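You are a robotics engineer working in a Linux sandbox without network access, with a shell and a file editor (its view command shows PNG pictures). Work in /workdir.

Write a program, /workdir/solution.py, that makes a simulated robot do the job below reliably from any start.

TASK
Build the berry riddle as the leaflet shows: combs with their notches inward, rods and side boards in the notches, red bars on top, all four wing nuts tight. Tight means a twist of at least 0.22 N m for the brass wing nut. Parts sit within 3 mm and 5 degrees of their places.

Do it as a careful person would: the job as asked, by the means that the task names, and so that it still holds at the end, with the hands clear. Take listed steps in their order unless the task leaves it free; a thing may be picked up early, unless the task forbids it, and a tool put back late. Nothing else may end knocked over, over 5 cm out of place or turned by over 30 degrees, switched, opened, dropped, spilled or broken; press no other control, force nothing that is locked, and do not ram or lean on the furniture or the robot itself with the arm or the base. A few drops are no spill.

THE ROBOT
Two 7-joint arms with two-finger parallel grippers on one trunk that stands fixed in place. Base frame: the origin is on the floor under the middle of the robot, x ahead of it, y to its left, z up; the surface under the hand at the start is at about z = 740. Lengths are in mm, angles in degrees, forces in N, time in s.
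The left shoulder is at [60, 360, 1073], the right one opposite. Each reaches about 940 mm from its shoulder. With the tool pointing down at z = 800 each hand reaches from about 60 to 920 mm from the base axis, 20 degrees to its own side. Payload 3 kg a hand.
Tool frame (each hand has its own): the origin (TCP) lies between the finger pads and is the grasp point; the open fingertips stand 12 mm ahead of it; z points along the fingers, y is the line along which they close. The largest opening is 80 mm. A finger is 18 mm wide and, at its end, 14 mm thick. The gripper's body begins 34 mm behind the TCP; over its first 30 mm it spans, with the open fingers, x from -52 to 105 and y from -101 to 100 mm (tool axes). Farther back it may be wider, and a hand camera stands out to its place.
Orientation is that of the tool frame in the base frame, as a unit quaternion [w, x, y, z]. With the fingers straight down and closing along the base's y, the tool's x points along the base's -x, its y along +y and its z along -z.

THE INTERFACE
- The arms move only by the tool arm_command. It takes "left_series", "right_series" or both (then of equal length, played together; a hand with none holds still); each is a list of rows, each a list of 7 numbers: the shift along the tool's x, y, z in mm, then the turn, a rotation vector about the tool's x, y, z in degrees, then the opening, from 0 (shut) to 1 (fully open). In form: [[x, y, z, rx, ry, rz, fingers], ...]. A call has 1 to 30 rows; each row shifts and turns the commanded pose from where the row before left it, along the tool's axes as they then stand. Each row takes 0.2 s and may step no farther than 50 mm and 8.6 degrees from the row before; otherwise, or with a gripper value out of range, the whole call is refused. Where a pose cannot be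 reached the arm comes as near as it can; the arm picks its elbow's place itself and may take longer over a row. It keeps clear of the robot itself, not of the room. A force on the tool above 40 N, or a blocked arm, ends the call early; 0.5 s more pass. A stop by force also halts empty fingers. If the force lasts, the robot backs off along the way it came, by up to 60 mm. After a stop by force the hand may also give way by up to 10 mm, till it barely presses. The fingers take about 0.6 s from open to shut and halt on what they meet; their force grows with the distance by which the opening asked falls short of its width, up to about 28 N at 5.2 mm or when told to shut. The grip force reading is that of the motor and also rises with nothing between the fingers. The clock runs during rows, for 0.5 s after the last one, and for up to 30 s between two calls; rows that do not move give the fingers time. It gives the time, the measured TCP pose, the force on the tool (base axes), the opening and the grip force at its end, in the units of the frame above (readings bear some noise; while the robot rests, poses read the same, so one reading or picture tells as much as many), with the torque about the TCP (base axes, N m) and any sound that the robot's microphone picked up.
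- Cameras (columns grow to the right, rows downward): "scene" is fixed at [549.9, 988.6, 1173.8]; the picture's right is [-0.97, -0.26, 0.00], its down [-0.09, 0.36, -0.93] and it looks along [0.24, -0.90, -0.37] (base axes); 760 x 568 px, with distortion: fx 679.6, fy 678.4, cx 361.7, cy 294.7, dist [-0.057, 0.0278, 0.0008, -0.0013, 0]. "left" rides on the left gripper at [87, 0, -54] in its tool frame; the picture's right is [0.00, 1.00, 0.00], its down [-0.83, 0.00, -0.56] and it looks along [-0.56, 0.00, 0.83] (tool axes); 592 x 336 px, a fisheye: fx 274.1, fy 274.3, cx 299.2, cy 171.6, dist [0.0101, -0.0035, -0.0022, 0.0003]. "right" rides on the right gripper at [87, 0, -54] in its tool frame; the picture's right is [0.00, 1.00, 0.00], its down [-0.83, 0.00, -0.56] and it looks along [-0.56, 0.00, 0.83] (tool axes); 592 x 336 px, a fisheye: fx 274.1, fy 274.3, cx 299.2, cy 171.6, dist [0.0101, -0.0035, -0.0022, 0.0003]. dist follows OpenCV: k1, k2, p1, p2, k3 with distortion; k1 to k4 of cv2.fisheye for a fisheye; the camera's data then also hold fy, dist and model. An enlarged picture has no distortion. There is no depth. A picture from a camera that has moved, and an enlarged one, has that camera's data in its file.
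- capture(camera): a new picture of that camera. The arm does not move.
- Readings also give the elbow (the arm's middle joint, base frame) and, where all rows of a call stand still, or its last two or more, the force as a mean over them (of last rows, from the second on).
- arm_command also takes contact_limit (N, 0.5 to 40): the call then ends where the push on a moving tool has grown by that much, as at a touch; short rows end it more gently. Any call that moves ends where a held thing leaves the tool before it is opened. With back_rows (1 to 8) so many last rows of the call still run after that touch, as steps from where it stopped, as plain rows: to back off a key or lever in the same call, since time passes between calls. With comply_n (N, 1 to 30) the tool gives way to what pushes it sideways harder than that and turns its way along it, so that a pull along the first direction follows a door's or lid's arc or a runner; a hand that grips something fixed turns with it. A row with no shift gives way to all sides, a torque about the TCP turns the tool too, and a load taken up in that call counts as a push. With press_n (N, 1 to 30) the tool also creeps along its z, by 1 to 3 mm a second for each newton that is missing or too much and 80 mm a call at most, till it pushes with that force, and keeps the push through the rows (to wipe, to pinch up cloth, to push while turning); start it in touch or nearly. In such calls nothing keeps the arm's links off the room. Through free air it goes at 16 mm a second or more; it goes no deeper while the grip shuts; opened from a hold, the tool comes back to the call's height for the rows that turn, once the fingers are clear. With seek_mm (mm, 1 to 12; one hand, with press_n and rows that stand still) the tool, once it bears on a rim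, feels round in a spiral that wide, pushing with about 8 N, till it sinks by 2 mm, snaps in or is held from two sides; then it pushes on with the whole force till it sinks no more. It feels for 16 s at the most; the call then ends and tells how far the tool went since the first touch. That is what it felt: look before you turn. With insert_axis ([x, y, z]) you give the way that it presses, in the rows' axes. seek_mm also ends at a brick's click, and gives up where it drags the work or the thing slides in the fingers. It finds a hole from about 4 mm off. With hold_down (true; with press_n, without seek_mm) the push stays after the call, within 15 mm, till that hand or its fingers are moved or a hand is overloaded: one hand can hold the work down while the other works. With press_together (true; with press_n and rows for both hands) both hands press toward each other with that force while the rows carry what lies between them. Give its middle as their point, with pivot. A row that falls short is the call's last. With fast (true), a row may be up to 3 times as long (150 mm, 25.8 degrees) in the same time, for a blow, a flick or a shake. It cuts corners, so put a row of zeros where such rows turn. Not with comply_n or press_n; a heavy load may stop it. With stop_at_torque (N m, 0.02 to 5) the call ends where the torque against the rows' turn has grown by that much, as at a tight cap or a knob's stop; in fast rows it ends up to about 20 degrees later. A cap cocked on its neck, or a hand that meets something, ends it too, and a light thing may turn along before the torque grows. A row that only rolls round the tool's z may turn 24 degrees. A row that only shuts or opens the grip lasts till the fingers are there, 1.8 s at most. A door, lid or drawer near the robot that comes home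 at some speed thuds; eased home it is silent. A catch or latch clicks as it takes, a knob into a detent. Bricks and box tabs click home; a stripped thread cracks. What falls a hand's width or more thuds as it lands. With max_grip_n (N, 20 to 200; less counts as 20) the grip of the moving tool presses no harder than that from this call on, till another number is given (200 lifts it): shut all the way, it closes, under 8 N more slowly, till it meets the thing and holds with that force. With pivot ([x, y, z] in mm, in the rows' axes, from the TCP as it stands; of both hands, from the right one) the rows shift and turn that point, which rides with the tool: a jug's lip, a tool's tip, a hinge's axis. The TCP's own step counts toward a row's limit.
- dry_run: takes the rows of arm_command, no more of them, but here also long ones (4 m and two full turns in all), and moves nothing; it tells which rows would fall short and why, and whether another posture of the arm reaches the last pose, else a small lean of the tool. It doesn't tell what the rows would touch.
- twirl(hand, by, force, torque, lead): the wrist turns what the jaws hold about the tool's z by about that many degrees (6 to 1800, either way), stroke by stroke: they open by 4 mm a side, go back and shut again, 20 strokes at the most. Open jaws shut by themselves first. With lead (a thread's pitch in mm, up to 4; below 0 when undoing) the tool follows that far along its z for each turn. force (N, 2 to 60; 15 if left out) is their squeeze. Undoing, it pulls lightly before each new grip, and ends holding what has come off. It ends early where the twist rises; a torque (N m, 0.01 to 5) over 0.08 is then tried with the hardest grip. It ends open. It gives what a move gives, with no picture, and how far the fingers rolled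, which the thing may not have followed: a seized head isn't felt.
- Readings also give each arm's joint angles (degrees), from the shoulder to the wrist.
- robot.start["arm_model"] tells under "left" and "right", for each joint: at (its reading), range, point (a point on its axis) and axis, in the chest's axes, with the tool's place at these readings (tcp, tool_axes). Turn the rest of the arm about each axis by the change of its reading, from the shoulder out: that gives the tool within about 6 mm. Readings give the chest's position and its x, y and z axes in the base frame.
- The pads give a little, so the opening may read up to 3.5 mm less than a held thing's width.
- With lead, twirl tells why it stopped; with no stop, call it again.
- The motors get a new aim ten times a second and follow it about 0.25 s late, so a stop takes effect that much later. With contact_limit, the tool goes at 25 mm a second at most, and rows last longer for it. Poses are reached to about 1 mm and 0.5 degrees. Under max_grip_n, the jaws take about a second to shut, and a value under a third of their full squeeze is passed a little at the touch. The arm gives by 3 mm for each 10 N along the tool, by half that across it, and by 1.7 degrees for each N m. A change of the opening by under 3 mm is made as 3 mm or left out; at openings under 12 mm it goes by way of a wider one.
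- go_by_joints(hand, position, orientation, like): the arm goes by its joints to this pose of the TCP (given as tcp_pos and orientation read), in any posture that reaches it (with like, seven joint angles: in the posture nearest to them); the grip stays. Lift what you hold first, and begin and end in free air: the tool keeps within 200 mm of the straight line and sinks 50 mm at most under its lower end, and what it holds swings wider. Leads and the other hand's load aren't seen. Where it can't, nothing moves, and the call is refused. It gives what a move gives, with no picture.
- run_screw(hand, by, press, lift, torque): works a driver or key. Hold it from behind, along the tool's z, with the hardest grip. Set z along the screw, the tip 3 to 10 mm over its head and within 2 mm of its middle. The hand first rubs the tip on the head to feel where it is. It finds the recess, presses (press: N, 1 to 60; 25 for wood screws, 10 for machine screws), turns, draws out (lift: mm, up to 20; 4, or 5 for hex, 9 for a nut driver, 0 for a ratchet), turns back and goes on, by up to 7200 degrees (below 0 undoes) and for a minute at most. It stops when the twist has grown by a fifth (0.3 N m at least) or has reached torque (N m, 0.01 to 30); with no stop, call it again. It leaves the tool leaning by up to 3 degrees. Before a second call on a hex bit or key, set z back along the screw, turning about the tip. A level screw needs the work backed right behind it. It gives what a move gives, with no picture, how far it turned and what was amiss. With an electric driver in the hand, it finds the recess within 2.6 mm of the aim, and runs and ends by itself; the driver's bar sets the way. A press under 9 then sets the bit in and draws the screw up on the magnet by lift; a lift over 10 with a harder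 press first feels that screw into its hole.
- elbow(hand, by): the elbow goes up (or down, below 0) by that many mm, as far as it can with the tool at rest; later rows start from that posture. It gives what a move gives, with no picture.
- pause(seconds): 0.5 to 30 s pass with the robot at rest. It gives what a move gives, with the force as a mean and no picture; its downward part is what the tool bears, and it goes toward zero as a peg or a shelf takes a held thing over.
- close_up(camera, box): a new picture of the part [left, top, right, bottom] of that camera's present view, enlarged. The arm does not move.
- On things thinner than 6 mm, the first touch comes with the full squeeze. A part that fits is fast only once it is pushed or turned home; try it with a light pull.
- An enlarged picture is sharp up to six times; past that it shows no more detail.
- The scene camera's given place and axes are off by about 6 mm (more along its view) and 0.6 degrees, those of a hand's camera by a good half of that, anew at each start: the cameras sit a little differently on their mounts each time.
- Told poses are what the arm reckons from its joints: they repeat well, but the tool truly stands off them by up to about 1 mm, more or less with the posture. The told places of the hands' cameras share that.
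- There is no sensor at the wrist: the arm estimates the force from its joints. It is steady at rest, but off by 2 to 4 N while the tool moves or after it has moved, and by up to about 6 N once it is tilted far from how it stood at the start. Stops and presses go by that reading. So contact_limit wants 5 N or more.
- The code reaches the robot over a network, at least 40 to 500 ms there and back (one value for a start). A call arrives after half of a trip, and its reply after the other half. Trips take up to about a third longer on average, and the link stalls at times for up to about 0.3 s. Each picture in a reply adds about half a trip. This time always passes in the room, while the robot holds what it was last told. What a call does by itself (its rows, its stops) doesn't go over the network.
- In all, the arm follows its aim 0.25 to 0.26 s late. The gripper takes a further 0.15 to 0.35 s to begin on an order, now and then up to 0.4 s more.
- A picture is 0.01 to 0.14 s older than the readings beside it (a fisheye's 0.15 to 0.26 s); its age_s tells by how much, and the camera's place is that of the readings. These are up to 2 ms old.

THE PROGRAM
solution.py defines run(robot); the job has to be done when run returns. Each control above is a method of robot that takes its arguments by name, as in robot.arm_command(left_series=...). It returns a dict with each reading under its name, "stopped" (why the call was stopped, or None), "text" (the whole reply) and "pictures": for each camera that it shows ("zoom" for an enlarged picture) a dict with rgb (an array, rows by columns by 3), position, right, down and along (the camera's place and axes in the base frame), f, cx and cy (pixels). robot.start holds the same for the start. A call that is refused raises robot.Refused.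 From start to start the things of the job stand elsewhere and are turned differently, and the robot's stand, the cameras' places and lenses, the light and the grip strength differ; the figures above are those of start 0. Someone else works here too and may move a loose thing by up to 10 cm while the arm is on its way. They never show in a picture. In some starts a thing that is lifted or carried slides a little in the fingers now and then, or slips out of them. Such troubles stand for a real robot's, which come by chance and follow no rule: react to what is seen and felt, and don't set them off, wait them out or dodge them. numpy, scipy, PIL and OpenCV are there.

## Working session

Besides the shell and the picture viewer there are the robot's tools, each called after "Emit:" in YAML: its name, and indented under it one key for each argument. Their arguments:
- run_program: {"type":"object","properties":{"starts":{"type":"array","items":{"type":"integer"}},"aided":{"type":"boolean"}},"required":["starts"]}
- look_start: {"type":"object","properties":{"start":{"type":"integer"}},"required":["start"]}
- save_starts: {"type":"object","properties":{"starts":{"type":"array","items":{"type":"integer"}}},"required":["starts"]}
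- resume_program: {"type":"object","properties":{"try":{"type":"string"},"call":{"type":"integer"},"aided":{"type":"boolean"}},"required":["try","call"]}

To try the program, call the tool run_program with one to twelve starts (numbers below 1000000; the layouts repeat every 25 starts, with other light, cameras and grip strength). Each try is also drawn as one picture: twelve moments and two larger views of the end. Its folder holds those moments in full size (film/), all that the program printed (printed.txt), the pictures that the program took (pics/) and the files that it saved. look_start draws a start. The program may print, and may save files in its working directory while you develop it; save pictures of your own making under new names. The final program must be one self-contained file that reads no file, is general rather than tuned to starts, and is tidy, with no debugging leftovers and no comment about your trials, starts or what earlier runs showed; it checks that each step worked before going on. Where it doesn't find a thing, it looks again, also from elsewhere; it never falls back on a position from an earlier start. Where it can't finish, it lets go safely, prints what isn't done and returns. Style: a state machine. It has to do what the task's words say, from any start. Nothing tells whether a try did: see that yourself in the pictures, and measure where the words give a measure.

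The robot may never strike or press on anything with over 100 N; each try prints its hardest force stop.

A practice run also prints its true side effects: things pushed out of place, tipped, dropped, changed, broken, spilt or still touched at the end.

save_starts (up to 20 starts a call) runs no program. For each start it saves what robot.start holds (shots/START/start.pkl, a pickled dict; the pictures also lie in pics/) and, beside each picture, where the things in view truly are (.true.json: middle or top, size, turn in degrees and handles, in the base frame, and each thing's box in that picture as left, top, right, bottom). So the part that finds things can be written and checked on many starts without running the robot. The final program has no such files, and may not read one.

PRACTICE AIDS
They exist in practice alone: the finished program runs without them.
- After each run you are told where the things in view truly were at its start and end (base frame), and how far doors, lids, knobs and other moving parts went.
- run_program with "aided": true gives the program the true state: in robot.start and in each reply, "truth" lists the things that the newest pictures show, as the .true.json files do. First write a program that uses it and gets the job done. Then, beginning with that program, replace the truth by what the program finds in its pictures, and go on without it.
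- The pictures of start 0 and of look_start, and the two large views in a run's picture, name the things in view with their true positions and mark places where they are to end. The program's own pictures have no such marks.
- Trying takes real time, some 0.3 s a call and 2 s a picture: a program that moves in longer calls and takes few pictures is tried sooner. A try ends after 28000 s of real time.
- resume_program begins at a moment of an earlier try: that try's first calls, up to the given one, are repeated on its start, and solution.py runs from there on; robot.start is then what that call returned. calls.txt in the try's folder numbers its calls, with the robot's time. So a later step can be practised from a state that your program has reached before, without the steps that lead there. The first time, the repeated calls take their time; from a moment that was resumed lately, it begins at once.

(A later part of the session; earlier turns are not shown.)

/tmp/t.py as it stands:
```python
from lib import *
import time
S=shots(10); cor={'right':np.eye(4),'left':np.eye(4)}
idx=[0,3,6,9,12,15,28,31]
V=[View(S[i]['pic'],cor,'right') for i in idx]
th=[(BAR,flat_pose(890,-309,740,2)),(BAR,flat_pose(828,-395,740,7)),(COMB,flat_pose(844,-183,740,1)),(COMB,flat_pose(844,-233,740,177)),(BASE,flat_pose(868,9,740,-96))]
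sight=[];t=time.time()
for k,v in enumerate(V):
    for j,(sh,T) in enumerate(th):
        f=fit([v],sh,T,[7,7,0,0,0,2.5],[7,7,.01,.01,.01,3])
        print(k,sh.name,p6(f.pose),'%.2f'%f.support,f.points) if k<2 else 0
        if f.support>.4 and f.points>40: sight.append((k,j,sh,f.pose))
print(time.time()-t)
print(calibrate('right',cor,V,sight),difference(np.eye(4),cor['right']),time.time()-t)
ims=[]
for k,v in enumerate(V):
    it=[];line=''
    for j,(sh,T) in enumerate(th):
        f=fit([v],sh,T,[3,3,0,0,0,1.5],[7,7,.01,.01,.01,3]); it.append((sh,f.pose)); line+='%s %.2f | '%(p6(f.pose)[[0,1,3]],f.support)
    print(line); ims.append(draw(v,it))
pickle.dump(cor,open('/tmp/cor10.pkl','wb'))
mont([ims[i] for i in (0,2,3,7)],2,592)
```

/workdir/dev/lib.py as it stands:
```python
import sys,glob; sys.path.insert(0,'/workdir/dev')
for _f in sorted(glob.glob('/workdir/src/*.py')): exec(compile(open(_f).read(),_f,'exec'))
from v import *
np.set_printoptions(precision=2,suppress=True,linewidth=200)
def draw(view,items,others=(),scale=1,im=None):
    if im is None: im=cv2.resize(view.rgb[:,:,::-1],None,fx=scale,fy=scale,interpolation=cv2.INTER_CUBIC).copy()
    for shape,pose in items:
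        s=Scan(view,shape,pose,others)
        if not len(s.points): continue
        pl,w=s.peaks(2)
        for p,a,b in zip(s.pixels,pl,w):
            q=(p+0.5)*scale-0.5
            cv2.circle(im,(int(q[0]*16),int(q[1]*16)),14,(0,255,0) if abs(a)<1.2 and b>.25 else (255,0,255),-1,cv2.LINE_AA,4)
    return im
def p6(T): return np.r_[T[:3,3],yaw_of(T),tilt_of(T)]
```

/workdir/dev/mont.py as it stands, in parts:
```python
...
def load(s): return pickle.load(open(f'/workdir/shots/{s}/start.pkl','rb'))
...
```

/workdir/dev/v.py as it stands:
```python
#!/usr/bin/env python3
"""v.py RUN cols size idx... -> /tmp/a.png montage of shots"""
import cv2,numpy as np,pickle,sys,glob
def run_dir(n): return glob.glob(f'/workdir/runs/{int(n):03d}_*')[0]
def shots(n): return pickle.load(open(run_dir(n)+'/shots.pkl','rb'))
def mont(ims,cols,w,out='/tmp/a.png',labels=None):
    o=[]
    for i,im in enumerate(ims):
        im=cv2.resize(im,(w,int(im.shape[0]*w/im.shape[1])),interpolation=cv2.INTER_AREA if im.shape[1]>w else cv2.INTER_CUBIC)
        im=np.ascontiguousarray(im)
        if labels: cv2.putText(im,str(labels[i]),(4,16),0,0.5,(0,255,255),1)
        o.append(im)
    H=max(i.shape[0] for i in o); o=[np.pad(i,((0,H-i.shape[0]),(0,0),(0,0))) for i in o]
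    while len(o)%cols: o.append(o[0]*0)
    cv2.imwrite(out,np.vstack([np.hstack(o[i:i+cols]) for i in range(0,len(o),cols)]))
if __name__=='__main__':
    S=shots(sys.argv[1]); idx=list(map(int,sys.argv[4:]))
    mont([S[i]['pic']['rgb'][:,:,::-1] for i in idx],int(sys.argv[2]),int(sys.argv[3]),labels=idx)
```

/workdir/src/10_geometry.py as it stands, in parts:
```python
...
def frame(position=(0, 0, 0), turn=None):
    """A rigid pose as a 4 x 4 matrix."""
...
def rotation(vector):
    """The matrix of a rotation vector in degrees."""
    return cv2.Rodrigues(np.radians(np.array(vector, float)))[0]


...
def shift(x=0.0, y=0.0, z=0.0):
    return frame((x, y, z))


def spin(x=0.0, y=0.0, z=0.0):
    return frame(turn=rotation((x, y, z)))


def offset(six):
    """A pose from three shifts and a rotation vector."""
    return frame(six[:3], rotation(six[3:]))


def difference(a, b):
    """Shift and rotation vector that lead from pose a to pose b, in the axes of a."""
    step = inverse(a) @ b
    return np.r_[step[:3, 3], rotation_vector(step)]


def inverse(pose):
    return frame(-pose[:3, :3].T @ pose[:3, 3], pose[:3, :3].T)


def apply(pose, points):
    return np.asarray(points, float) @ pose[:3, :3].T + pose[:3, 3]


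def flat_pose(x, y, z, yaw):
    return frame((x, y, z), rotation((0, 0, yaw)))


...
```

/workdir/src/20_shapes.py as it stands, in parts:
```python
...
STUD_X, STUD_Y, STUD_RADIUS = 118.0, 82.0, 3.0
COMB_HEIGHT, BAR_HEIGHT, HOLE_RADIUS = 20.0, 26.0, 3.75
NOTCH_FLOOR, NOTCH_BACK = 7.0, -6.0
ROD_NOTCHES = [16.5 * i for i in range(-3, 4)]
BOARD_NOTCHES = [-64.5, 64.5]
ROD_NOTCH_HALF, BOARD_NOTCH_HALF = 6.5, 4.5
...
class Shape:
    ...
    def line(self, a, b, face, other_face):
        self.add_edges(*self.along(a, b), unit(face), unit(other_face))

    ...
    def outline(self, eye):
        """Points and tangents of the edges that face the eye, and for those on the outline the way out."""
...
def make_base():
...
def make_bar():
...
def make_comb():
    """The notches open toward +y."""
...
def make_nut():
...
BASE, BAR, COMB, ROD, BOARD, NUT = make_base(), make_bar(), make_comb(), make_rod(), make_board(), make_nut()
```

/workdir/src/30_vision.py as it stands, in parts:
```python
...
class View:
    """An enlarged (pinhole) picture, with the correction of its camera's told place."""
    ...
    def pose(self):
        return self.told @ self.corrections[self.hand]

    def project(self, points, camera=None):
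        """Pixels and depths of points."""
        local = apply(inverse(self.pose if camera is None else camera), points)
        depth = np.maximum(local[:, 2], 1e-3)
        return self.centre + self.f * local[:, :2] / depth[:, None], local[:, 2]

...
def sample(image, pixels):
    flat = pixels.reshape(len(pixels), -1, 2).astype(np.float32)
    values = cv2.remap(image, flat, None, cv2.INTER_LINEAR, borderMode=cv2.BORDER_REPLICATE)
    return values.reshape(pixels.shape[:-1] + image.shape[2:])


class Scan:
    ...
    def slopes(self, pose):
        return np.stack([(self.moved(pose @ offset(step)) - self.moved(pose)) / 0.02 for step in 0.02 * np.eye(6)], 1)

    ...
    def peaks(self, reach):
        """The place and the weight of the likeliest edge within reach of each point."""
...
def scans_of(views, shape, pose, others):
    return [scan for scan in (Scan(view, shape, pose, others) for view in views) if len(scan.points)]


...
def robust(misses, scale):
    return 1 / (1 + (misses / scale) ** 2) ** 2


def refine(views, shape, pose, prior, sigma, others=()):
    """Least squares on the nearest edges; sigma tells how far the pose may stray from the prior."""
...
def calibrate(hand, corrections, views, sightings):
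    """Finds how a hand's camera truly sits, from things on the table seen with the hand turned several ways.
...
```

View /tmp/a.png

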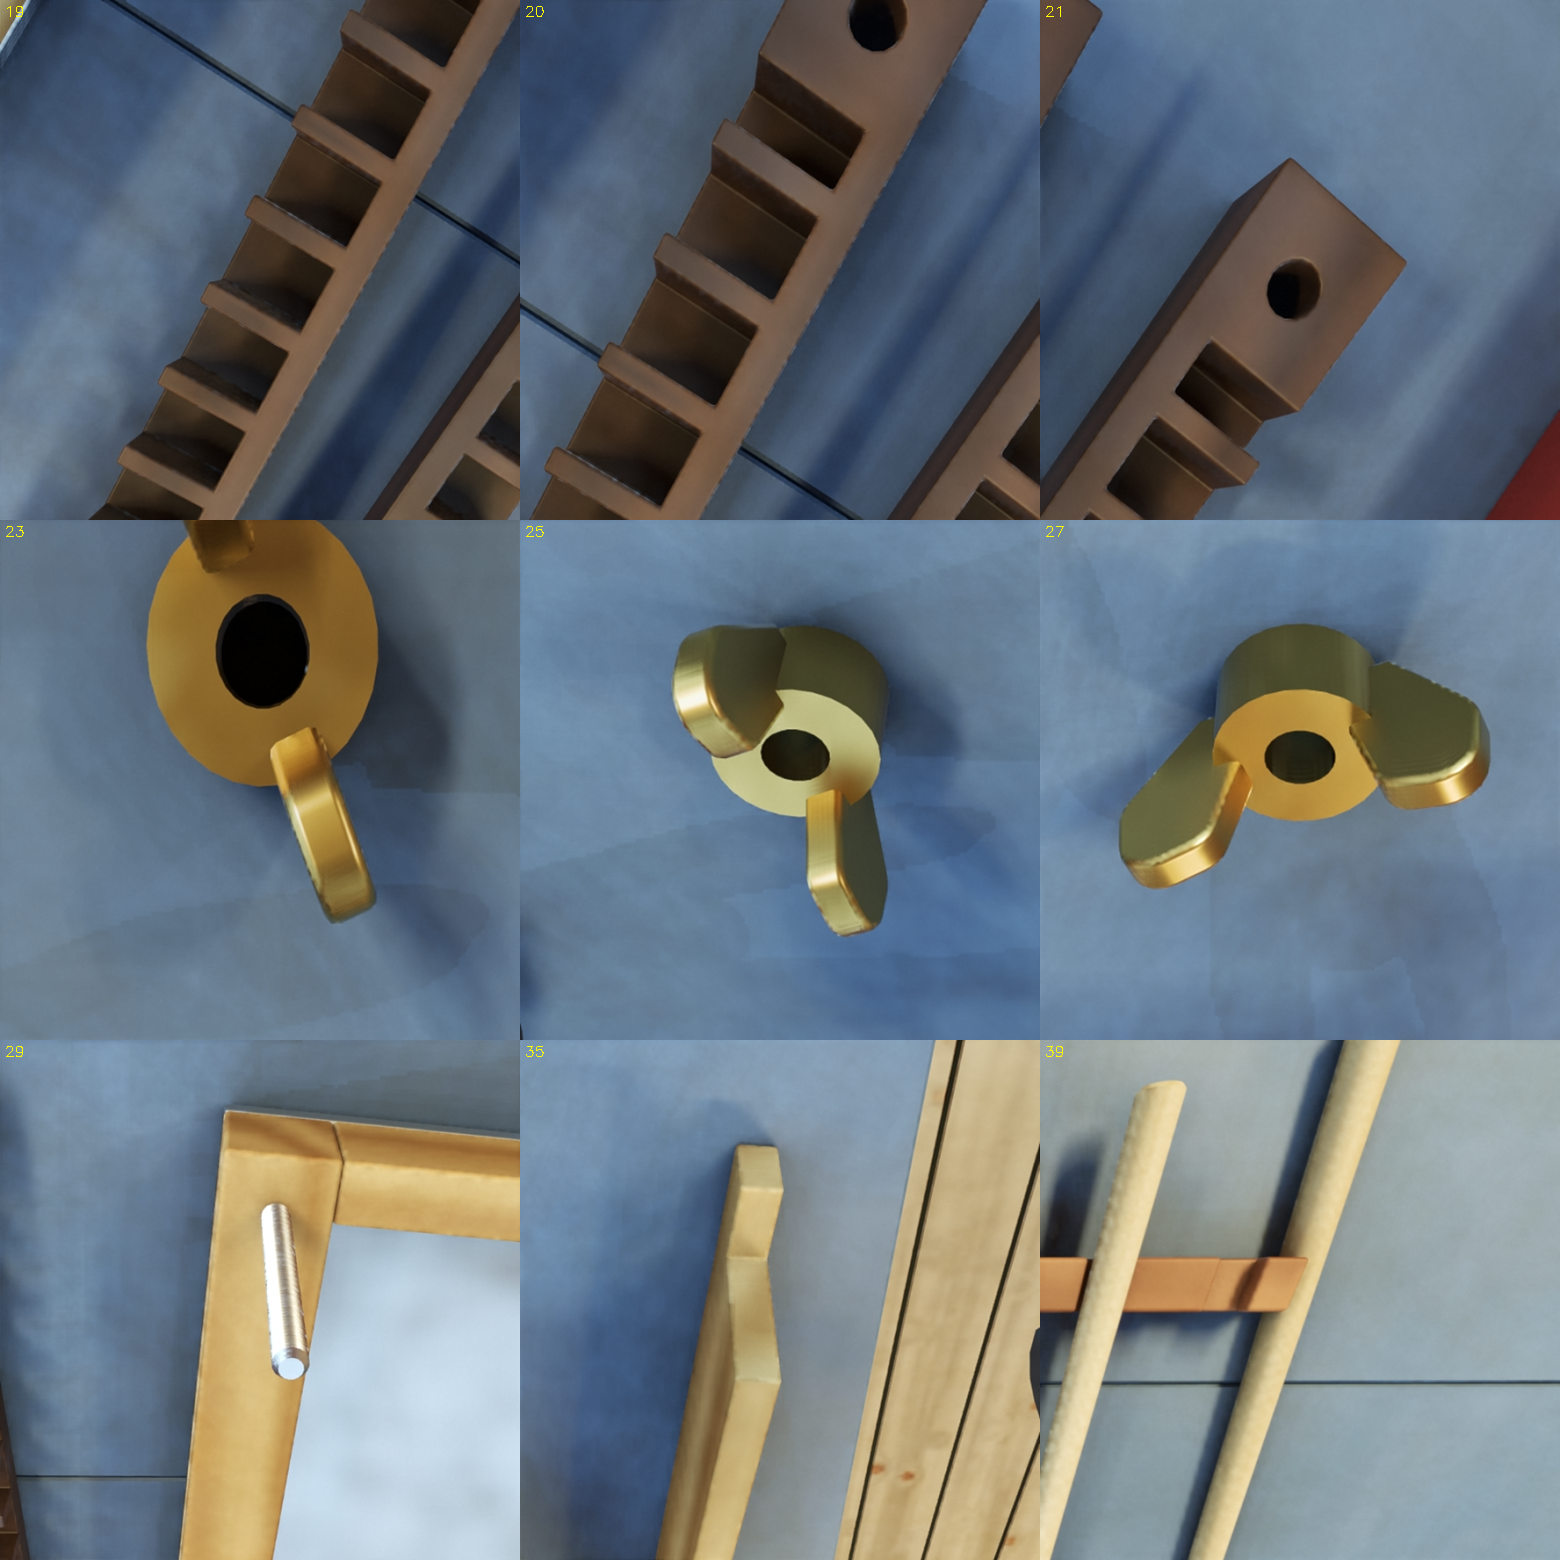

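```bash
cd /workdir; cat > py <<'E'
#!/bin/bash
PYTHONPATH=/workdir/dev:$PYTHONPATH exec python3 "$@"
E
chmod +x py; ./py /tmp/t.py
```

```text
0 bar [ 890.   -309.56  740.      1.34    0.  ] 0.88 249
0 bar [ 826.61 -395.62  740.      6.87    0.  ] 0.92 196
0 comb [ 843.35 -184.59  740.      0.63    0.  ] 0.80 249
0 comb [ 843.25 -234.27  740.    176.64    0.  ] 0.76 208
0 base [869.92   7.84 740.   -96.23   0.  ] 0.80 225
1 bar [ 889.28 -309.37  740.      1.53    0.  ] 1.00 121
1 bar [ 828. -395.  740.    7.    0.] 0.00 0
1 comb [ 843.64 -184.27  740.      0.63    0.  ] 0.86 384
1 comb [ 843.59 -234.29  740.    176.59    0.  ] 0.79 289
1 base [868.94   8.17 740.   -95.76   0.  ] 0.86 409
1.9183554649353027
(np.float64(0.9116968552302074), np.float64(0.709296265617719)) [-0.12  0.57 -1.18  0.03  0.17 -0.38] 2.5714709758758545
[ 891.68 -309.31    1.87] 0.87 | [ 829.42 -396.45    7.18] 0.98 | [ 844.12 -183.83    1.05] 0.78 | [ 844.41 -233.83  177.04] 0.75 | [868.95   9.26 -96.07] 0.77 | 
[ 890.11 -309.29    1.94] 1.00 | [ 828. -395.    7.] 0.00 | [ 843.85 -183.71    1.05] 0.82 | [ 844.37 -234.03  177.04] 0.73 | [867.35   9.99 -95.42] 0.72 | 
[ 890.79 -309.01    1.93] 0.98 | [ 829.87 -395.99    6.62] 0.84 | [ 844.54 -183.4     1.  ] 0.65 | [ 844.03 -233.73  176.98] 0.81 | [867.69   9.28 -95.27] 0.80 | 
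[ 890.25 -310.11    1.97] 0.99 | [ 829.09 -397.05    6.95] 1.00 | [ 844.03 -184.42    0.97] 0.74 | [ 843.65 -234.73  176.97] 0.82 | [868.   9. -96.] 0.00 | 
[ 891.46 -308.61    2.05] 0.94 | [ 828.94 -395.4     7.15] 0.92 | [ 844.59 -183.28    0.98] 0.65 | [ 844.87 -233.63  177.03] 0.83 | [866.64   9.11 -95.28] 0.88 | 
[ 891.34 -308.51    2.09] 0.95 | [ 828.76 -395.21    7.15] 0.90 | [ 844.49 -183.27    0.99] 0.66 | [ 844.69 -233.59  177.05] 0.83 | [866.49   9.07 -95.27] 0.88 | 
[ 891.57 -307.88    2.08] 0.82 | [ 829.33 -396.26    7.93] 0.97 | [ 843.84 -182.73    1.01] 0.80 | [ 843.96 -232.98  176.93] 0.80 | [868.18   9.53 -95.3 ] 0.79 | 
[ 890. -309.    2.] 0.00 | [ 828. -395.    7.] 0.00 | [ 844.61 -183.      1.  ] 0.76 | [ 845.06 -233.29  177.01] 0.77 | [867.9    9.73 -95.38] 0.69 | 
```

```bash
cd /workdir; cat >> dev/lib.py <<'E'
def rect(view,T,u0,u1,v0,v1,s=8,grid=True):
    """picture of the plane z=0 of frame T"""
    us=np.arange(u0,u1,1/s); vs=np.arange(v1,v0,-1/s); U,Vv=np.meshgrid(us,vs)
    px,_=view.project(apply(T,np.c_[U.ravel(),Vv.ravel(),0*U.ravel()]))
    im=cv2.remap(view.rgb[:,:,::-1],px.reshape(*U.shape,2).astype(np.float32),None,cv2.INTER_CUBIC)
    if grid:
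        im=im.copy()
        for u in range(int(np.ceil(u0)),int(u1)):
            x=int(round((u-u0)*s)); cv2.line(im,(x,0),(x,10 if u%5==0 else 4),(255,255,255),1)
            if u%10==0: cv2.putText(im,str(u),(x-8,22),0,.35,(0,255,255),1)
        for v in range(int(np.ceil(v0)),int(v1)):
            y=int(round((v1-v)*s)); cv2.line(im,(0,y),(10 if v%5==0 else 4,y),(255,255,255),1)
            if v%10==0: cv2.putText(im,str(v),(12,y+3),0,.35,(0,255,255),1)
    return im
def edges_along(view,T,a,b,w,thr=2.0):
    a=np.array(a,float);b=np.array(b,float);w=np.array(w,float); L=np.linalg.norm(b-a); t=np.arange(0,L,0.05)
    P=a+np.outer(t/L,b-a); P=P[:,None]+np.linspace(-1,1,15)[None,:,None]*w
    px,_=view.project(apply(T,P.reshape(-1,3))); c=sample(view.lab,px.reshape(len(t),15,2)).mean(1)
    g=np.linalg.norm(ndimage.gaussian_filter1d(c,3,axis=0,order=1),axis=1)*20
    k=np.where((g>thr)&(g>=ndimage.maximum_filter1d(g,21)))[0]; ax=np.argmax(abs(b-a))
    return ' '.join('%.2f(%d)'%(P[i,7,ax],g[i]) for i in k)
E
cat > /tmp/t.py <<'E'
from lib import *
S=shots(10); cor=pickle.load(open('/tmp/cor10.pkl','rb'))
VV=lambda i:View(S[i]['pic'],cor,S[i]['cam'])
for ids,T in (([3,4],flat_pose(844,-183,740,1)),([6,7],flat_pose(844,-233,740,177)),([18,19,20],flat_pose(844,-183,740,1))):
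    vs=[VV(i) for i in ids]
    f=fit(vs[:1],COMB,T,[3,3,0,0,0,1.5]); f=refine(vs,COMB,f.pose,f.pose,[2,2,1,.1,.1,1]); print(p6(f.pose),f.support)
    for v in vs[1:]:
        print('x',edges_along(v,f.pose,(-99,3,20),(99,3,20),(0,3,0),10))
        print('hole',edges_along(v,f.pose,(70,0,20),(99,0,20),(0,.4,0),10),'|',edges_along(v,f.pose,(-99,0,20),(-70,0,20),(0,.4,0),10))
        print('y',edges_along(v,f.pose,(0,-15,20),(0,15,20),(3,0,0),5),'|',edges_along(v,f.pose,(64.5,-15,20),(64.5,15,20),(2,0,0),5),'| holey',edges_along(v,f.pose,(82,-15,20),(82,15,20),(.4,0,0),5))
        print('z',edges_along(v,f.pose,(0,12,-3),(0,12,22),(3,0,0),3),'|',edges_along(v,f.pose,(64.5,12,-3),(64.5,12,22),(2,0,0),3))
E
./py /tmp/t.py
```

```text
[ 843.44 -184.36  741.72    1.01    0.14] 0.8011764705882353
x -69.75(26) -60.65(16) -56.50(25) -44.80(10) -43.85(22) -39.90(22) -29.00(12) -27.15(27) -23.25(13) -13.20(15) -10.40(22) -6.35(17) 2.60(14) 6.40(25) 10.40(15) 18.35(17) 23.15(29) 27.20(22) 34.10(17) 39.95(26) 44.00(20) 49.85(16) 56.75(25) 60.75(21) 61.90(16) 69.60(29) 78.40(13) 94.70(36)
hole 78.25(41) 85.95(25) 94.70(38) | 
y -13.40(5) -11.95(16) -6.20(36) 6.10(21) | -14.10(5) -11.95(19) -6.15(43) 7.65(12) | holey -11.90(15) -4.15(40) 3.90(19) 11.40(24)
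z 6.90(9) | 5.60(4) 8.80(3) 12.45(3) 14.00(3) 15.75(3)
[ 843.55 -233.03  742.16  177.02    0.15] 0.8018433179723502
x -94.65(29) -78.35(14) -69.55(27) -61.75(18) -60.70(12) -56.75(26) -49.75(17) -44.00(12) -40.00(27) -34.05(18) -27.30(18) -23.30(25) -18.30(18) -10.50(16) -6.60(29) -2.55(19) 6.35(15) 10.15(29) 13.20(16) 23.00(22) 26.90(23) 28.95(12) 39.75(29) 43.60(25) 56.60(30) 60.40(16) 69.50(27)
hole  | -94.65(31) -85.90(27) -78.15(43)
y -11.90(26) -6.15(26) 6.45(24) | -11.90(38) -6.10(40) 6.45(27) | holey -11.45(36) 11.95(26)
z 6.85(10) | 6.70(10)
[ 843.52 -183.28  739.39    1.01    0.06] 0.6642958748221907
x -43.50(29) -39.85(27) -26.60(30) -22.95(21) -9.60(20) -5.75(29) 7.35(26) 11.00(19) 11.75(39) 23.30(12) 24.35(36) 28.40(45) 39.20(20) 41.35(34) 45.35(37)
hole  | -80.95(13)
y -11.90(37) -6.05(66) 10.30(40) | -1.60(13) | holey 9.05(35) 14.05(15)
z 7.30(7) | 
x 7.35(27) 11.05(21) 11.80(38) 23.35(14) 24.40(37) 28.40(47) 39.25(22) 41.35(35) 45.40(42) 55.10(27) 58.35(38) 62.30(58) 67.20(27) 71.35(46) 79.85(19)
hole 71.30(44) 79.75(74) 90.30(22) | 
y -6.65(9) -5.70(9) 10.25(26) | -11.95(39) -6.00(63) 10.25(41) | holey -12.00(37) -3.60(63) 3.40(38) 13.95(30)
z 7.15(6) | 
```

```bash
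cd /workdir; cat > dev/dims.py <<'E'
from lib import *
import lib
from scipy.spatial import cKDTree
def dimfit(make,params,groups,sig,iters=8):
    """groups: list of (views,pose,others)"""
    names=list(params); val=np.array([params[n] for n in names],float)
    poses=[g[1] for g in groups]; pri=list(poses)
    for it in range(iters):
        sh=make(dict(zip(names,val))); pert=[make(dict(zip(names,val+0.01*e))) for e in np.eye(len(val))]
        n=len(val); N=n+6*len(groups); H=np.eye(N)*1e-2; b=np.zeros(N); sup=[]
        for gi,(views,_,oth) in enumerate(groups):
            T=poses[gi]; idx=np.r_[:n,n+6*gi+np.arange(6)]; st=1/np.array(sig)**2
            H[idx[n:],idx[n:]]+=st; b[idx[n:]]+=st*difference(T,pri[gi])
            for sc in scans_of(views,sh,T,oth):
                reach=10 if it<2 else 5 if it<5 else 3
                if sc.view.f<400: reach=3
                pl,w=sc.peaks(reach); eye=apply(inverse(T),sc.view.pose[:3,3]); J=[]
                for p in pert:
                    q=p.outline(eye)[0]; d,k=cKDTree(q).query(sc.points); q=np.where((d<0.1)[:,None],q[k],sc.points)
                    J.append(((sc.view.project(apply(T,q))[0]-sc.pixels)*sc.normals).sum(1)/0.01)
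                J=np.c_[np.array(J).T,sc.slopes(T)]; W=J.T*w*robust(pl,reach*.7)
                H[np.ix_(idx,idx)]+=W@J; b[idx]+=W@pl; sup.append(np.mean((abs(pl)<1.2)&(w>.25)))
        d=np.linalg.solve(H,b); val+=d[:n]; poses=[T@offset(d[n+6*i:][:6]) for i,T in enumerate(poses)]
    sd=np.sqrt(np.diag(np.linalg.inv(H)))
    print({k:'%.2f+-%.2f'%(v,s) for k,v,s in zip(names,val,sd)},np.round(sup,2))
    for T in poses: print('   ',p6(T))
    return make(dict(zip(names,val))),poses
E
cat > /tmp/t.py <<'E'
from dims import *
S=shots(10); cor=pickle.load(open('/tmp/cor10.pkl','rb'))
VV=lambda i:View(S[i]['pic'],cor,S[i]['cam'])
def mk(p):
    lib.ROD_NOTCHES=[p['pitch']*i for i in range(-3,4)]; lib.BOARD_NOTCHES=[-p['bn'],p['bn']]; lib.ROD_NOTCH_HALF=p['rh']; lib.BOARD_NOTCH_HALF=p['bh']
    lib.NOTCH_FLOOR=p['floor']; lib.NOTCH_BACK=p['back']; lib.STUD_Y=p['sy']; lib.HOLE_RADIUS=p['hr']
    return make_comb()
P=dict(pitch=17,bn=66,rh=6.5,bh=4.5,floor=7,back=-6,sy=83,hr=4)
sh=mk(P); G=[]
for ids in ([0,1,2],[3,4,5],[6,7,8],[9,10,11],[12,13,14],[18,19,20,21]):
    for T in (flat_pose(844,-183,740,1),flat_pose(844,-233,740,177)):
        vs=[VV(i) for i in ids]; f=fit(vs[:1],sh,T,[3,3,0,0,0,1.5]); G.append((vs,f.pose,()))
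dimfit(mk,P,G,[2,2,1,.1,.1,1])
def mkb(p):
    lib.STUD_Y=p['sy']; lib.HOLE_RADIUS=p['hr']; return make_bar()
G=[]
for ids in ([0,1,2],[3,4,5],[6,7,8],[9,10,11],[12,13,14]):
        vs=[VV(i) for i in ids]; f=fit(vs[:1],BAR,flat_pose(890,-309,740,2),[3,3,0,0,0,1.5]); G.append((vs,f.pose,()))
dimfit(mkb,dict(sy=83,hr=4),G,[2,2,1,.1,.1,1])
def mks(p):
    lib.STUD_Y=p['sy']; lib.STUD_X=p['sx']; lib.STUD_RADIUS=p['r']; lib.BASE_TOP=p['top']; return make_base()
G=[]
for ids in ([3],[6],[12],[28,29,30],[31,32,33]):
        vs=[VV(i) for i in ids]; f=fit(vs[:1],BASE,flat_pose(868,9,740,-95.5),[3,3,0,0,0,1.5]); G.append((vs,f.pose,()))
sh,po=dimfit(mks,dict(sy=83,sx=118,r=3,top=30),G,[2,2,1,.1,.1,1])
mont([draw(G[3][0][0],[(sh,po[3])]),draw(G[3][0][1],[(sh,po[3])]),draw(G[4][0][0],[(sh,po[4])]),draw(G[4][0][1],[(sh,po[4])])],2,592)
E
./py /tmp/t.py
```

```text
{'pitch': '17.04+-0.01', 'bn': '66.15+-0.01', 'rh': '6.48+-0.01', 'bh': '4.52+-0.01', 'floor': '7.01+-0.06', 'back': '-6.10+-0.01', 'sy': '83.20+-0.02', 'hr': '4.04+-0.01'} [0.99 1.   0.98 0.99 0.99 0.86 0.99 0.99 0.81 0.97 0.98 0.89 1.   1.   0.96 1.   0.99 0.76 0.95 0.91 0.99 1.   0.84 1.   1.   0.98 0.99 1.   0.78 0.99 0.91 0.94 1.   0.99 0.92 1.   0.89]
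    [ 844.54 -183.68  739.22    1.03    0.15]
    [ 844.72 -234.03  739.33  177.06    0.13]
    [ 844.23 -183.41  739.06    1.01    0.21]
    [ 844.42 -234.    739.28  177.05    0.15]
    [ 844.33 -183.49  739.38    0.96    0.02]
    [ 844.55 -234.07  739.23  177.05    0.21]
    [ 844.08 -184.6   738.96    0.96    0.18]
    [ 844.1  -235.02  739.16  176.99    0.21]
    [ 844.1  -183.38  738.84    0.97    0.02]
    [ 844.26 -233.93  738.79  177.06    0.18]
    [ 844.35 -183.2   738.87    0.97    0.04]
    [ 844.52 -233.68  738.94  177.07    0.06]
{'sy': '83.29+-0.07', 'hr': '3.82+-0.04'} [0.92 0.88 1.   1.   1.   0.99 0.96 1.   1.  ]
    [ 892.48 -309.98  738.84    2.11    0.25]
    [ 891.5  -309.5   739.05    1.98    0.12]
    [ 891.71 -309.95  739.07    2.11    0.27]
    [ 891.1  -310.96  738.78    2.14    0.27]
    [ 891.22 -309.87  738.34    2.06    0.21]
{'sy': '83.02+-0.05', 'sx': '117.88+-0.05', 'r': '2.92+-0.02', 'top': '30.76+-0.53'} [0.89 0.82 0.98 0.88 0.97 0.91 0.81 0.85 0.94]
    [867.42   8.79 740.34 -95.26   0.03]
    [867.84   9.05 739.98 -95.27   0.  ]
    [867.1    9.24 738.91 -95.43   0.04]
    [867.54   9.3  740.47 -95.29   0.1 ]
    [867.92   9.27 740.32 -95.34   0.12]
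```

View /tmp/a.png

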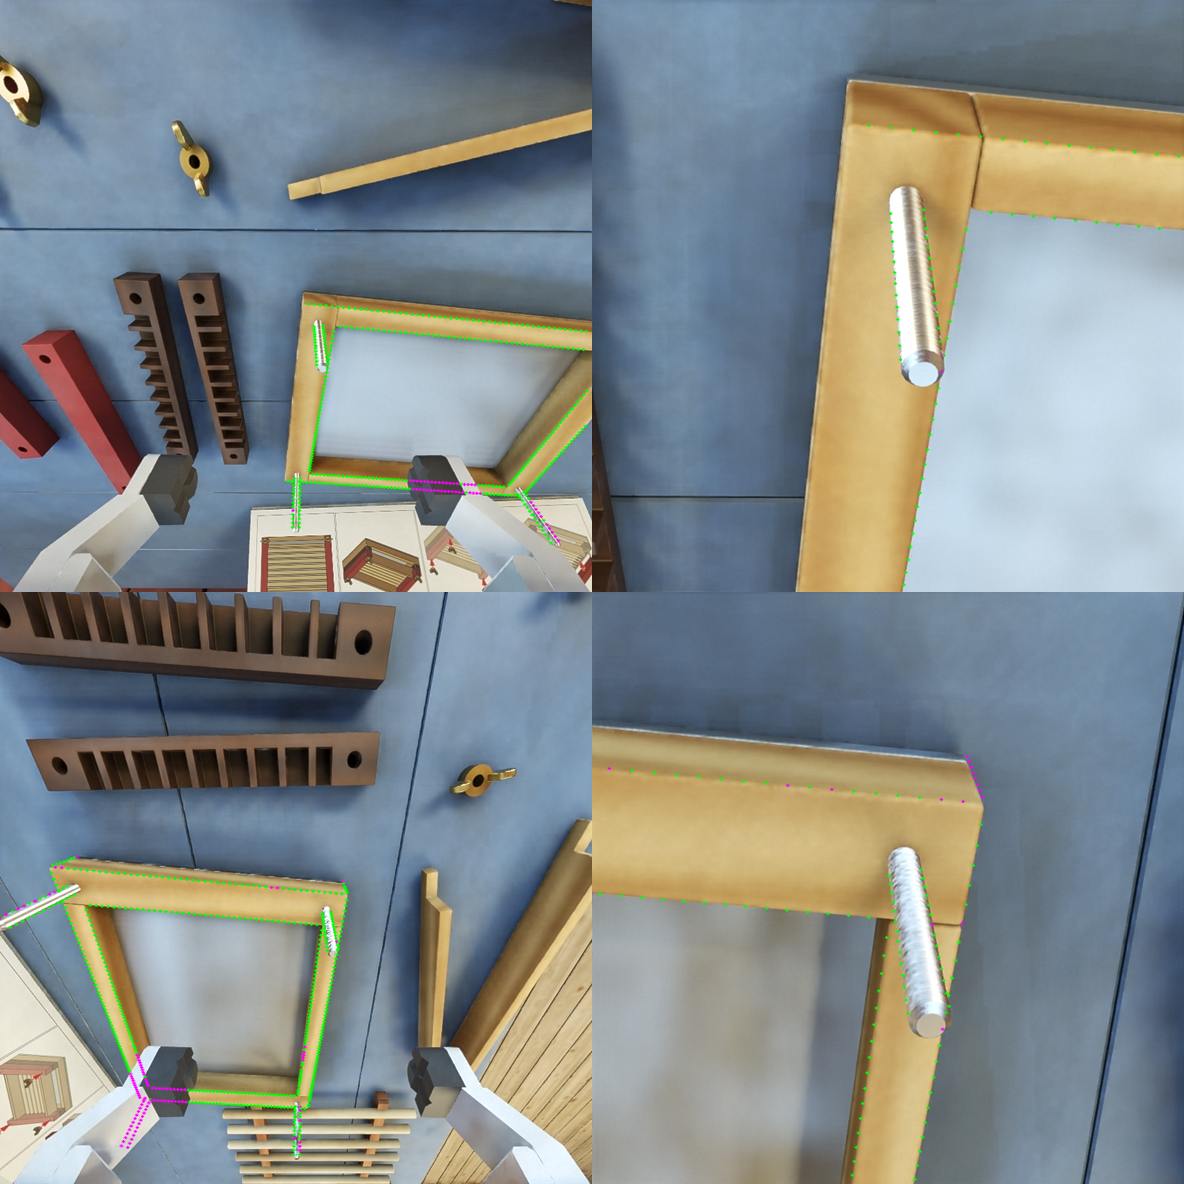

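```bash
cd /workdir; sed -i 's/^STUD_X, STUD_Y, STUD_RADIUS = .*/STUD_X, STUD_Y, STUD_RADIUS = 118.0, 83.0, 3.0/; s/20.0, 26.0, 3.75/20.0, 26.0, 4.0/; s/16.5 \* i/17.0 * i/; s/\[-64.5, 64.5\]/[-66.0, 66.0]/' src/20_shapes.py
cat > /tmp/t.py <<'E'
from dims import *
S=shots(10); cor={'right':np.eye(4),'left':np.eye(4)}
VV=lambda i:View(S[i]['pic'],cor,S[i]['cam'])
V=[VV(i) for i in [0,3,6,9,12,15,18,22,28,31]]
th=[(BAR,flat_pose(890,-309,740,2)),(BAR,flat_pose(828,-395,740,7)),(COMB,flat_pose(844,-183,740,1)),(COMB,flat_pose(844,-233,740,177)),(BASE,flat_pose(868,9,740,-96))]
for sub in (range(10),[0,1,2],[0,1,2,3,4],[5,6,7,8,9]):
  cor['right']=np.eye(4); sight=[]
  for k,v in enumerate(V):
    if k in sub:
      for j,(sh,T) in enumerate(th):
        f=fit([v],sh,T,[7,7,0,0,0,2.5],[7,7,.01,.01,.01,3])
        if f.support>.4 and f.points>40: sight.append((k,j,sh,f.pose))
  print(calibrate('right',cor,V,sight),difference(np.eye(4),cor['right']))
  if len(sub)==10: keep=dict(cor)
cor.update(keep); pickle.dump(cor,open('/tmp/cor10.pkl','wb'))
ims=[]
v=[VV(i) for i in (34,35,36)]
T=fit(v[:1],BOARD,flat_pose(673,1,740,102),[4,4,0,0,0,2]).pose; T=refine(v,BOARD,T,T,[2,2,.3,.1,.1,1]).pose; print(p6(T))
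ims.append(rect(v[2],T@shift(y=4)@spin(x=90),-135,-85,-5,45,10))
T=fit(v[:1],BOARD,flat_pose(612,-29,740,84),[4,4,0,0,0,2]).pose;T=refine(v,BOARD,T,T,[2,2,.3,.1,.1,1]).pose; print(p6(T))
ims.append(rect(v[1],T@shift(y=-4)@spin(x=90),-135,-85,-5,45,10))
v=VV(27); f=fit([VV(26)],NUT,flat_pose(652,-262,740,23),[3,3,0,0,0,0]); T=refine([v,VV(25),VV(23)],NUT,f.pose,f.pose,[2,2,2,.01,.01,.01]).pose; print(p6(T))
ims.append(rect(v,T@shift(y=-2)@spin(x=90),-22,22,-12,32,11))
ims.append(draw(v,[(NUT,T)])); ims.append(draw(VV(23),[(NUT,T)]))
ims.append(rect(VV(23),T@shift(z=20),-22,22,-22,22,11))
mont(ims,3,500)
v=[VV(i) for i in (28,29)]; T=fit(v,BASE,flat_pose(868,9,740,-95.4),[3,3,0,0,0,1]).pose
print(edges_along(v[1],T,(112,-83,90),(124,-83,90),(0,.3,0),5),'|',edges_along(v[1],T,(118,-89,90),(118,-77,90),(0.3,0,0),5))
print(edges_along(v[1],T,(80,-96,-3),(80,-96,34),(10,0,0),3))
E
./py /tmp/t.py
```

```text
(np.float64(0.08082122526459715), np.float64(0.8320107214960901)) [-0.2   1.19 -1.91  0.16  0.21 -0.45]
(np.float64(-0.015959101607598426), np.float64(0.2826065529988747)) [-0.02  1.24 -1.47  0.17  0.11 -0.45]
(np.float64(0.12486799083798612), np.float64(0.4178631487164978)) [-0.16  1.32 -1.84  0.16  0.24 -0.52]
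(np.float64(-0.34304596643307816), np.float64(0.6596326570332208)) [-0.42  0.89 -1.6   0.16  0.26 -0.53]
[672.06   3.69 738.68 102.19   0.33]
[611.18 -28.62 739.68  84.81   0.07]
[ 652.06 -262.69  739.68   23.      0.  ]
116.10(95) 120.05(100) 120.90(80) | -87.30(63) -85.40(87) -81.40(88)
1.00(5) 5.20(21) 29.85(9)
```

View /tmp/a.png

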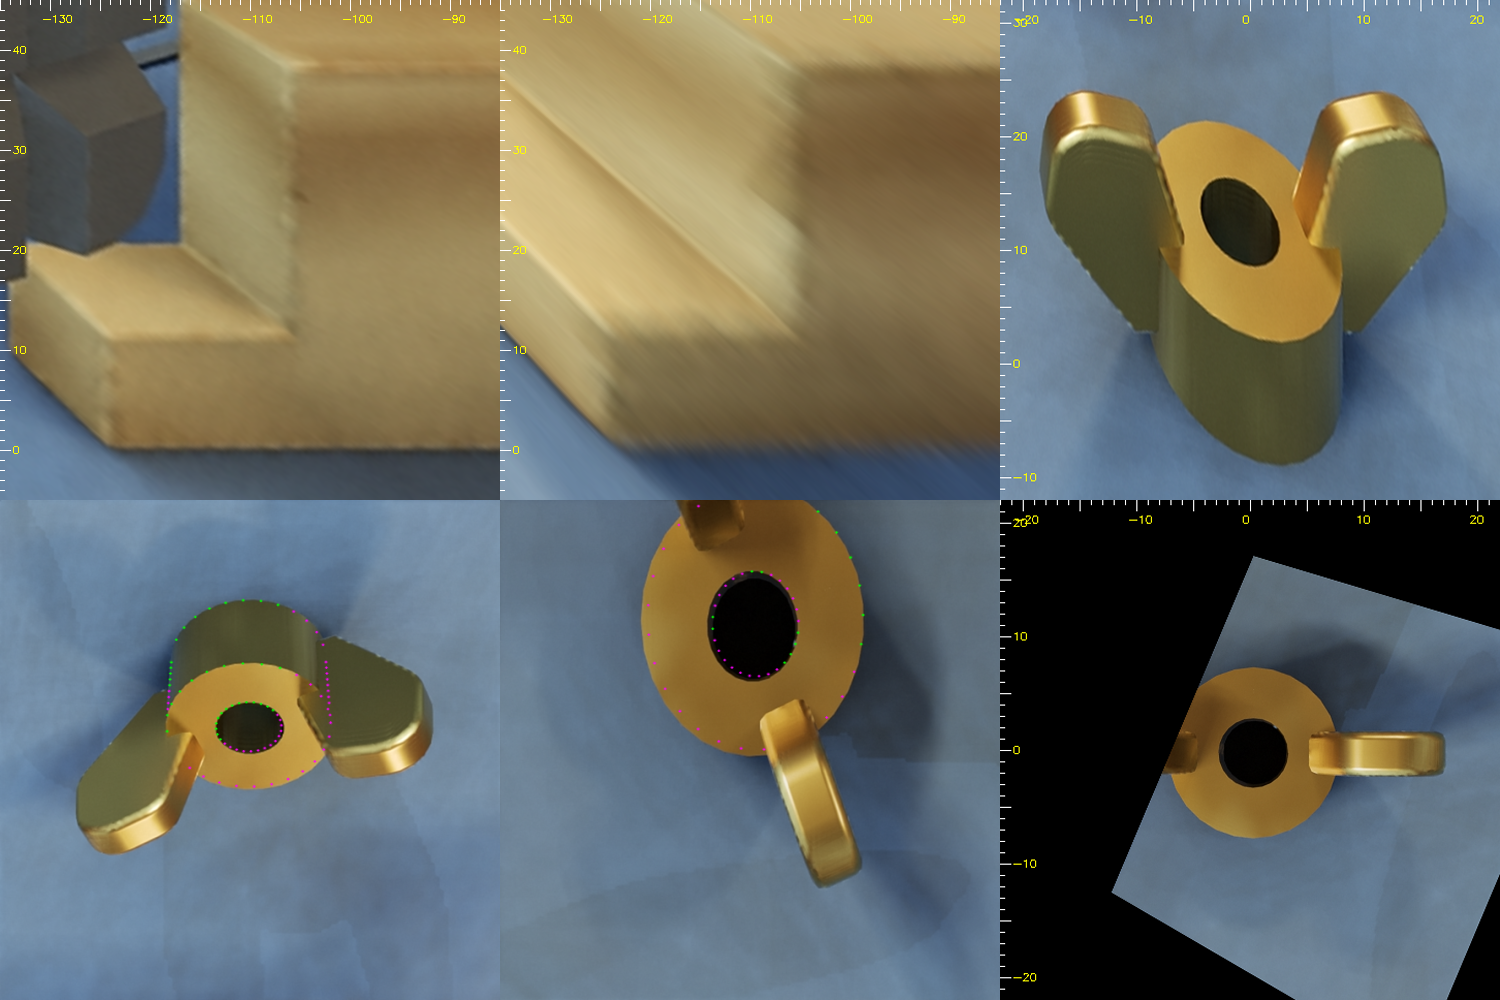

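```bash
cd /workdir; cat > /tmp/t.py <<'E'
from dims import *
S=shots(10); cor=pickle.load(open('/tmp/cor10.pkl','rb'))
VV=lambda i:View(S[i]['pic'],cor,S[i]['cam'])
def mk(p):
    lib.HUB_RADIUS=p['r']; lib.HUB_HEIGHT=p['h']; lib.BORE_RADIUS=p['b']; return make_nut()
G=[]
for ids in ([22,23],[24,25],[26,27]):
    vs=[VV(i) for i in ids]; f=fit(vs,NUT,flat_pose(652,-262.5,739.7,23),[1.5,1.5,0,0,0,0]); G.append((vs,f.pose,()))
dimfit(mk,dict(r=8.2,h=10,b=3.3),G,[2,2,.05,.05,.05,.01])
S7=shots(7)
MOUNT=frame((86.6,0,-53.9),rotation((0,-34.2,0))@np.c_[Y,-X,Z])
ims=[]
for i,s in ((0,-1),(1,1)):
    v=View(S7[i]['pic'],cor,'right'); tool=v.told@inverse(MOUNT)
    F=tool@frame((9,0,0),np.c_[Y,-Z,-X])
    ims.append(rect(v,F,s*46-15,s*46+15,-17,15,16))
v=View(S7[1]['pic'],cor,'right'); ims.append(rect(v,tool@frame((0,40,0),np.c_[X,-Z,Y]),-15,15,-17,15,16))
v=View(S7[4]['pic'],{'scene':np.eye(4)},'scene'); q=S7[4]['last']; tool=frame(q['right_tcp_pos'],Rotation.from_quat([*q['right_orientation'][1:],q['right_orientation'][0]]).as_matrix())
v=View(S7[2]['pic'],{'scene':np.eye(4)},'scene'); q=S7[2]['last']; tool=frame(q['right_tcp_pos'],Rotation.from_quat([*q['right_orientation'][1:],q['right_orientation'][0]]).as_matrix())
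ims.append(rect(v,tool@frame((0,0,0),np.c_[X,-Z,Y]),-80,130,-20,190,2.4))
S10=S; cor['left']=np.eye(4); v=VV(39); 
ims.append(cv2.resize(v.rgb[50:200,80:230,::-1],(500,500),interpolation=cv2.INTER_CUBIC))
ims.append(VV(41).rgb[:,:,::-1])
mont(ims,3,480)
E
./py /tmp/t.py
```

```text
{'r': '8.23+-0.01', 'h': '9.97+-0.04', 'b': '3.33+-0.01'} [0.96 0.98 0.76 0.75 0.81 0.8 ]
    [ 652.21 -262.92  739.73   23.      0.  ]
    [ 652.12 -262.31  739.7    23.      0.01]
    [ 651.93 -262.47  739.68   23.      0.01]
```

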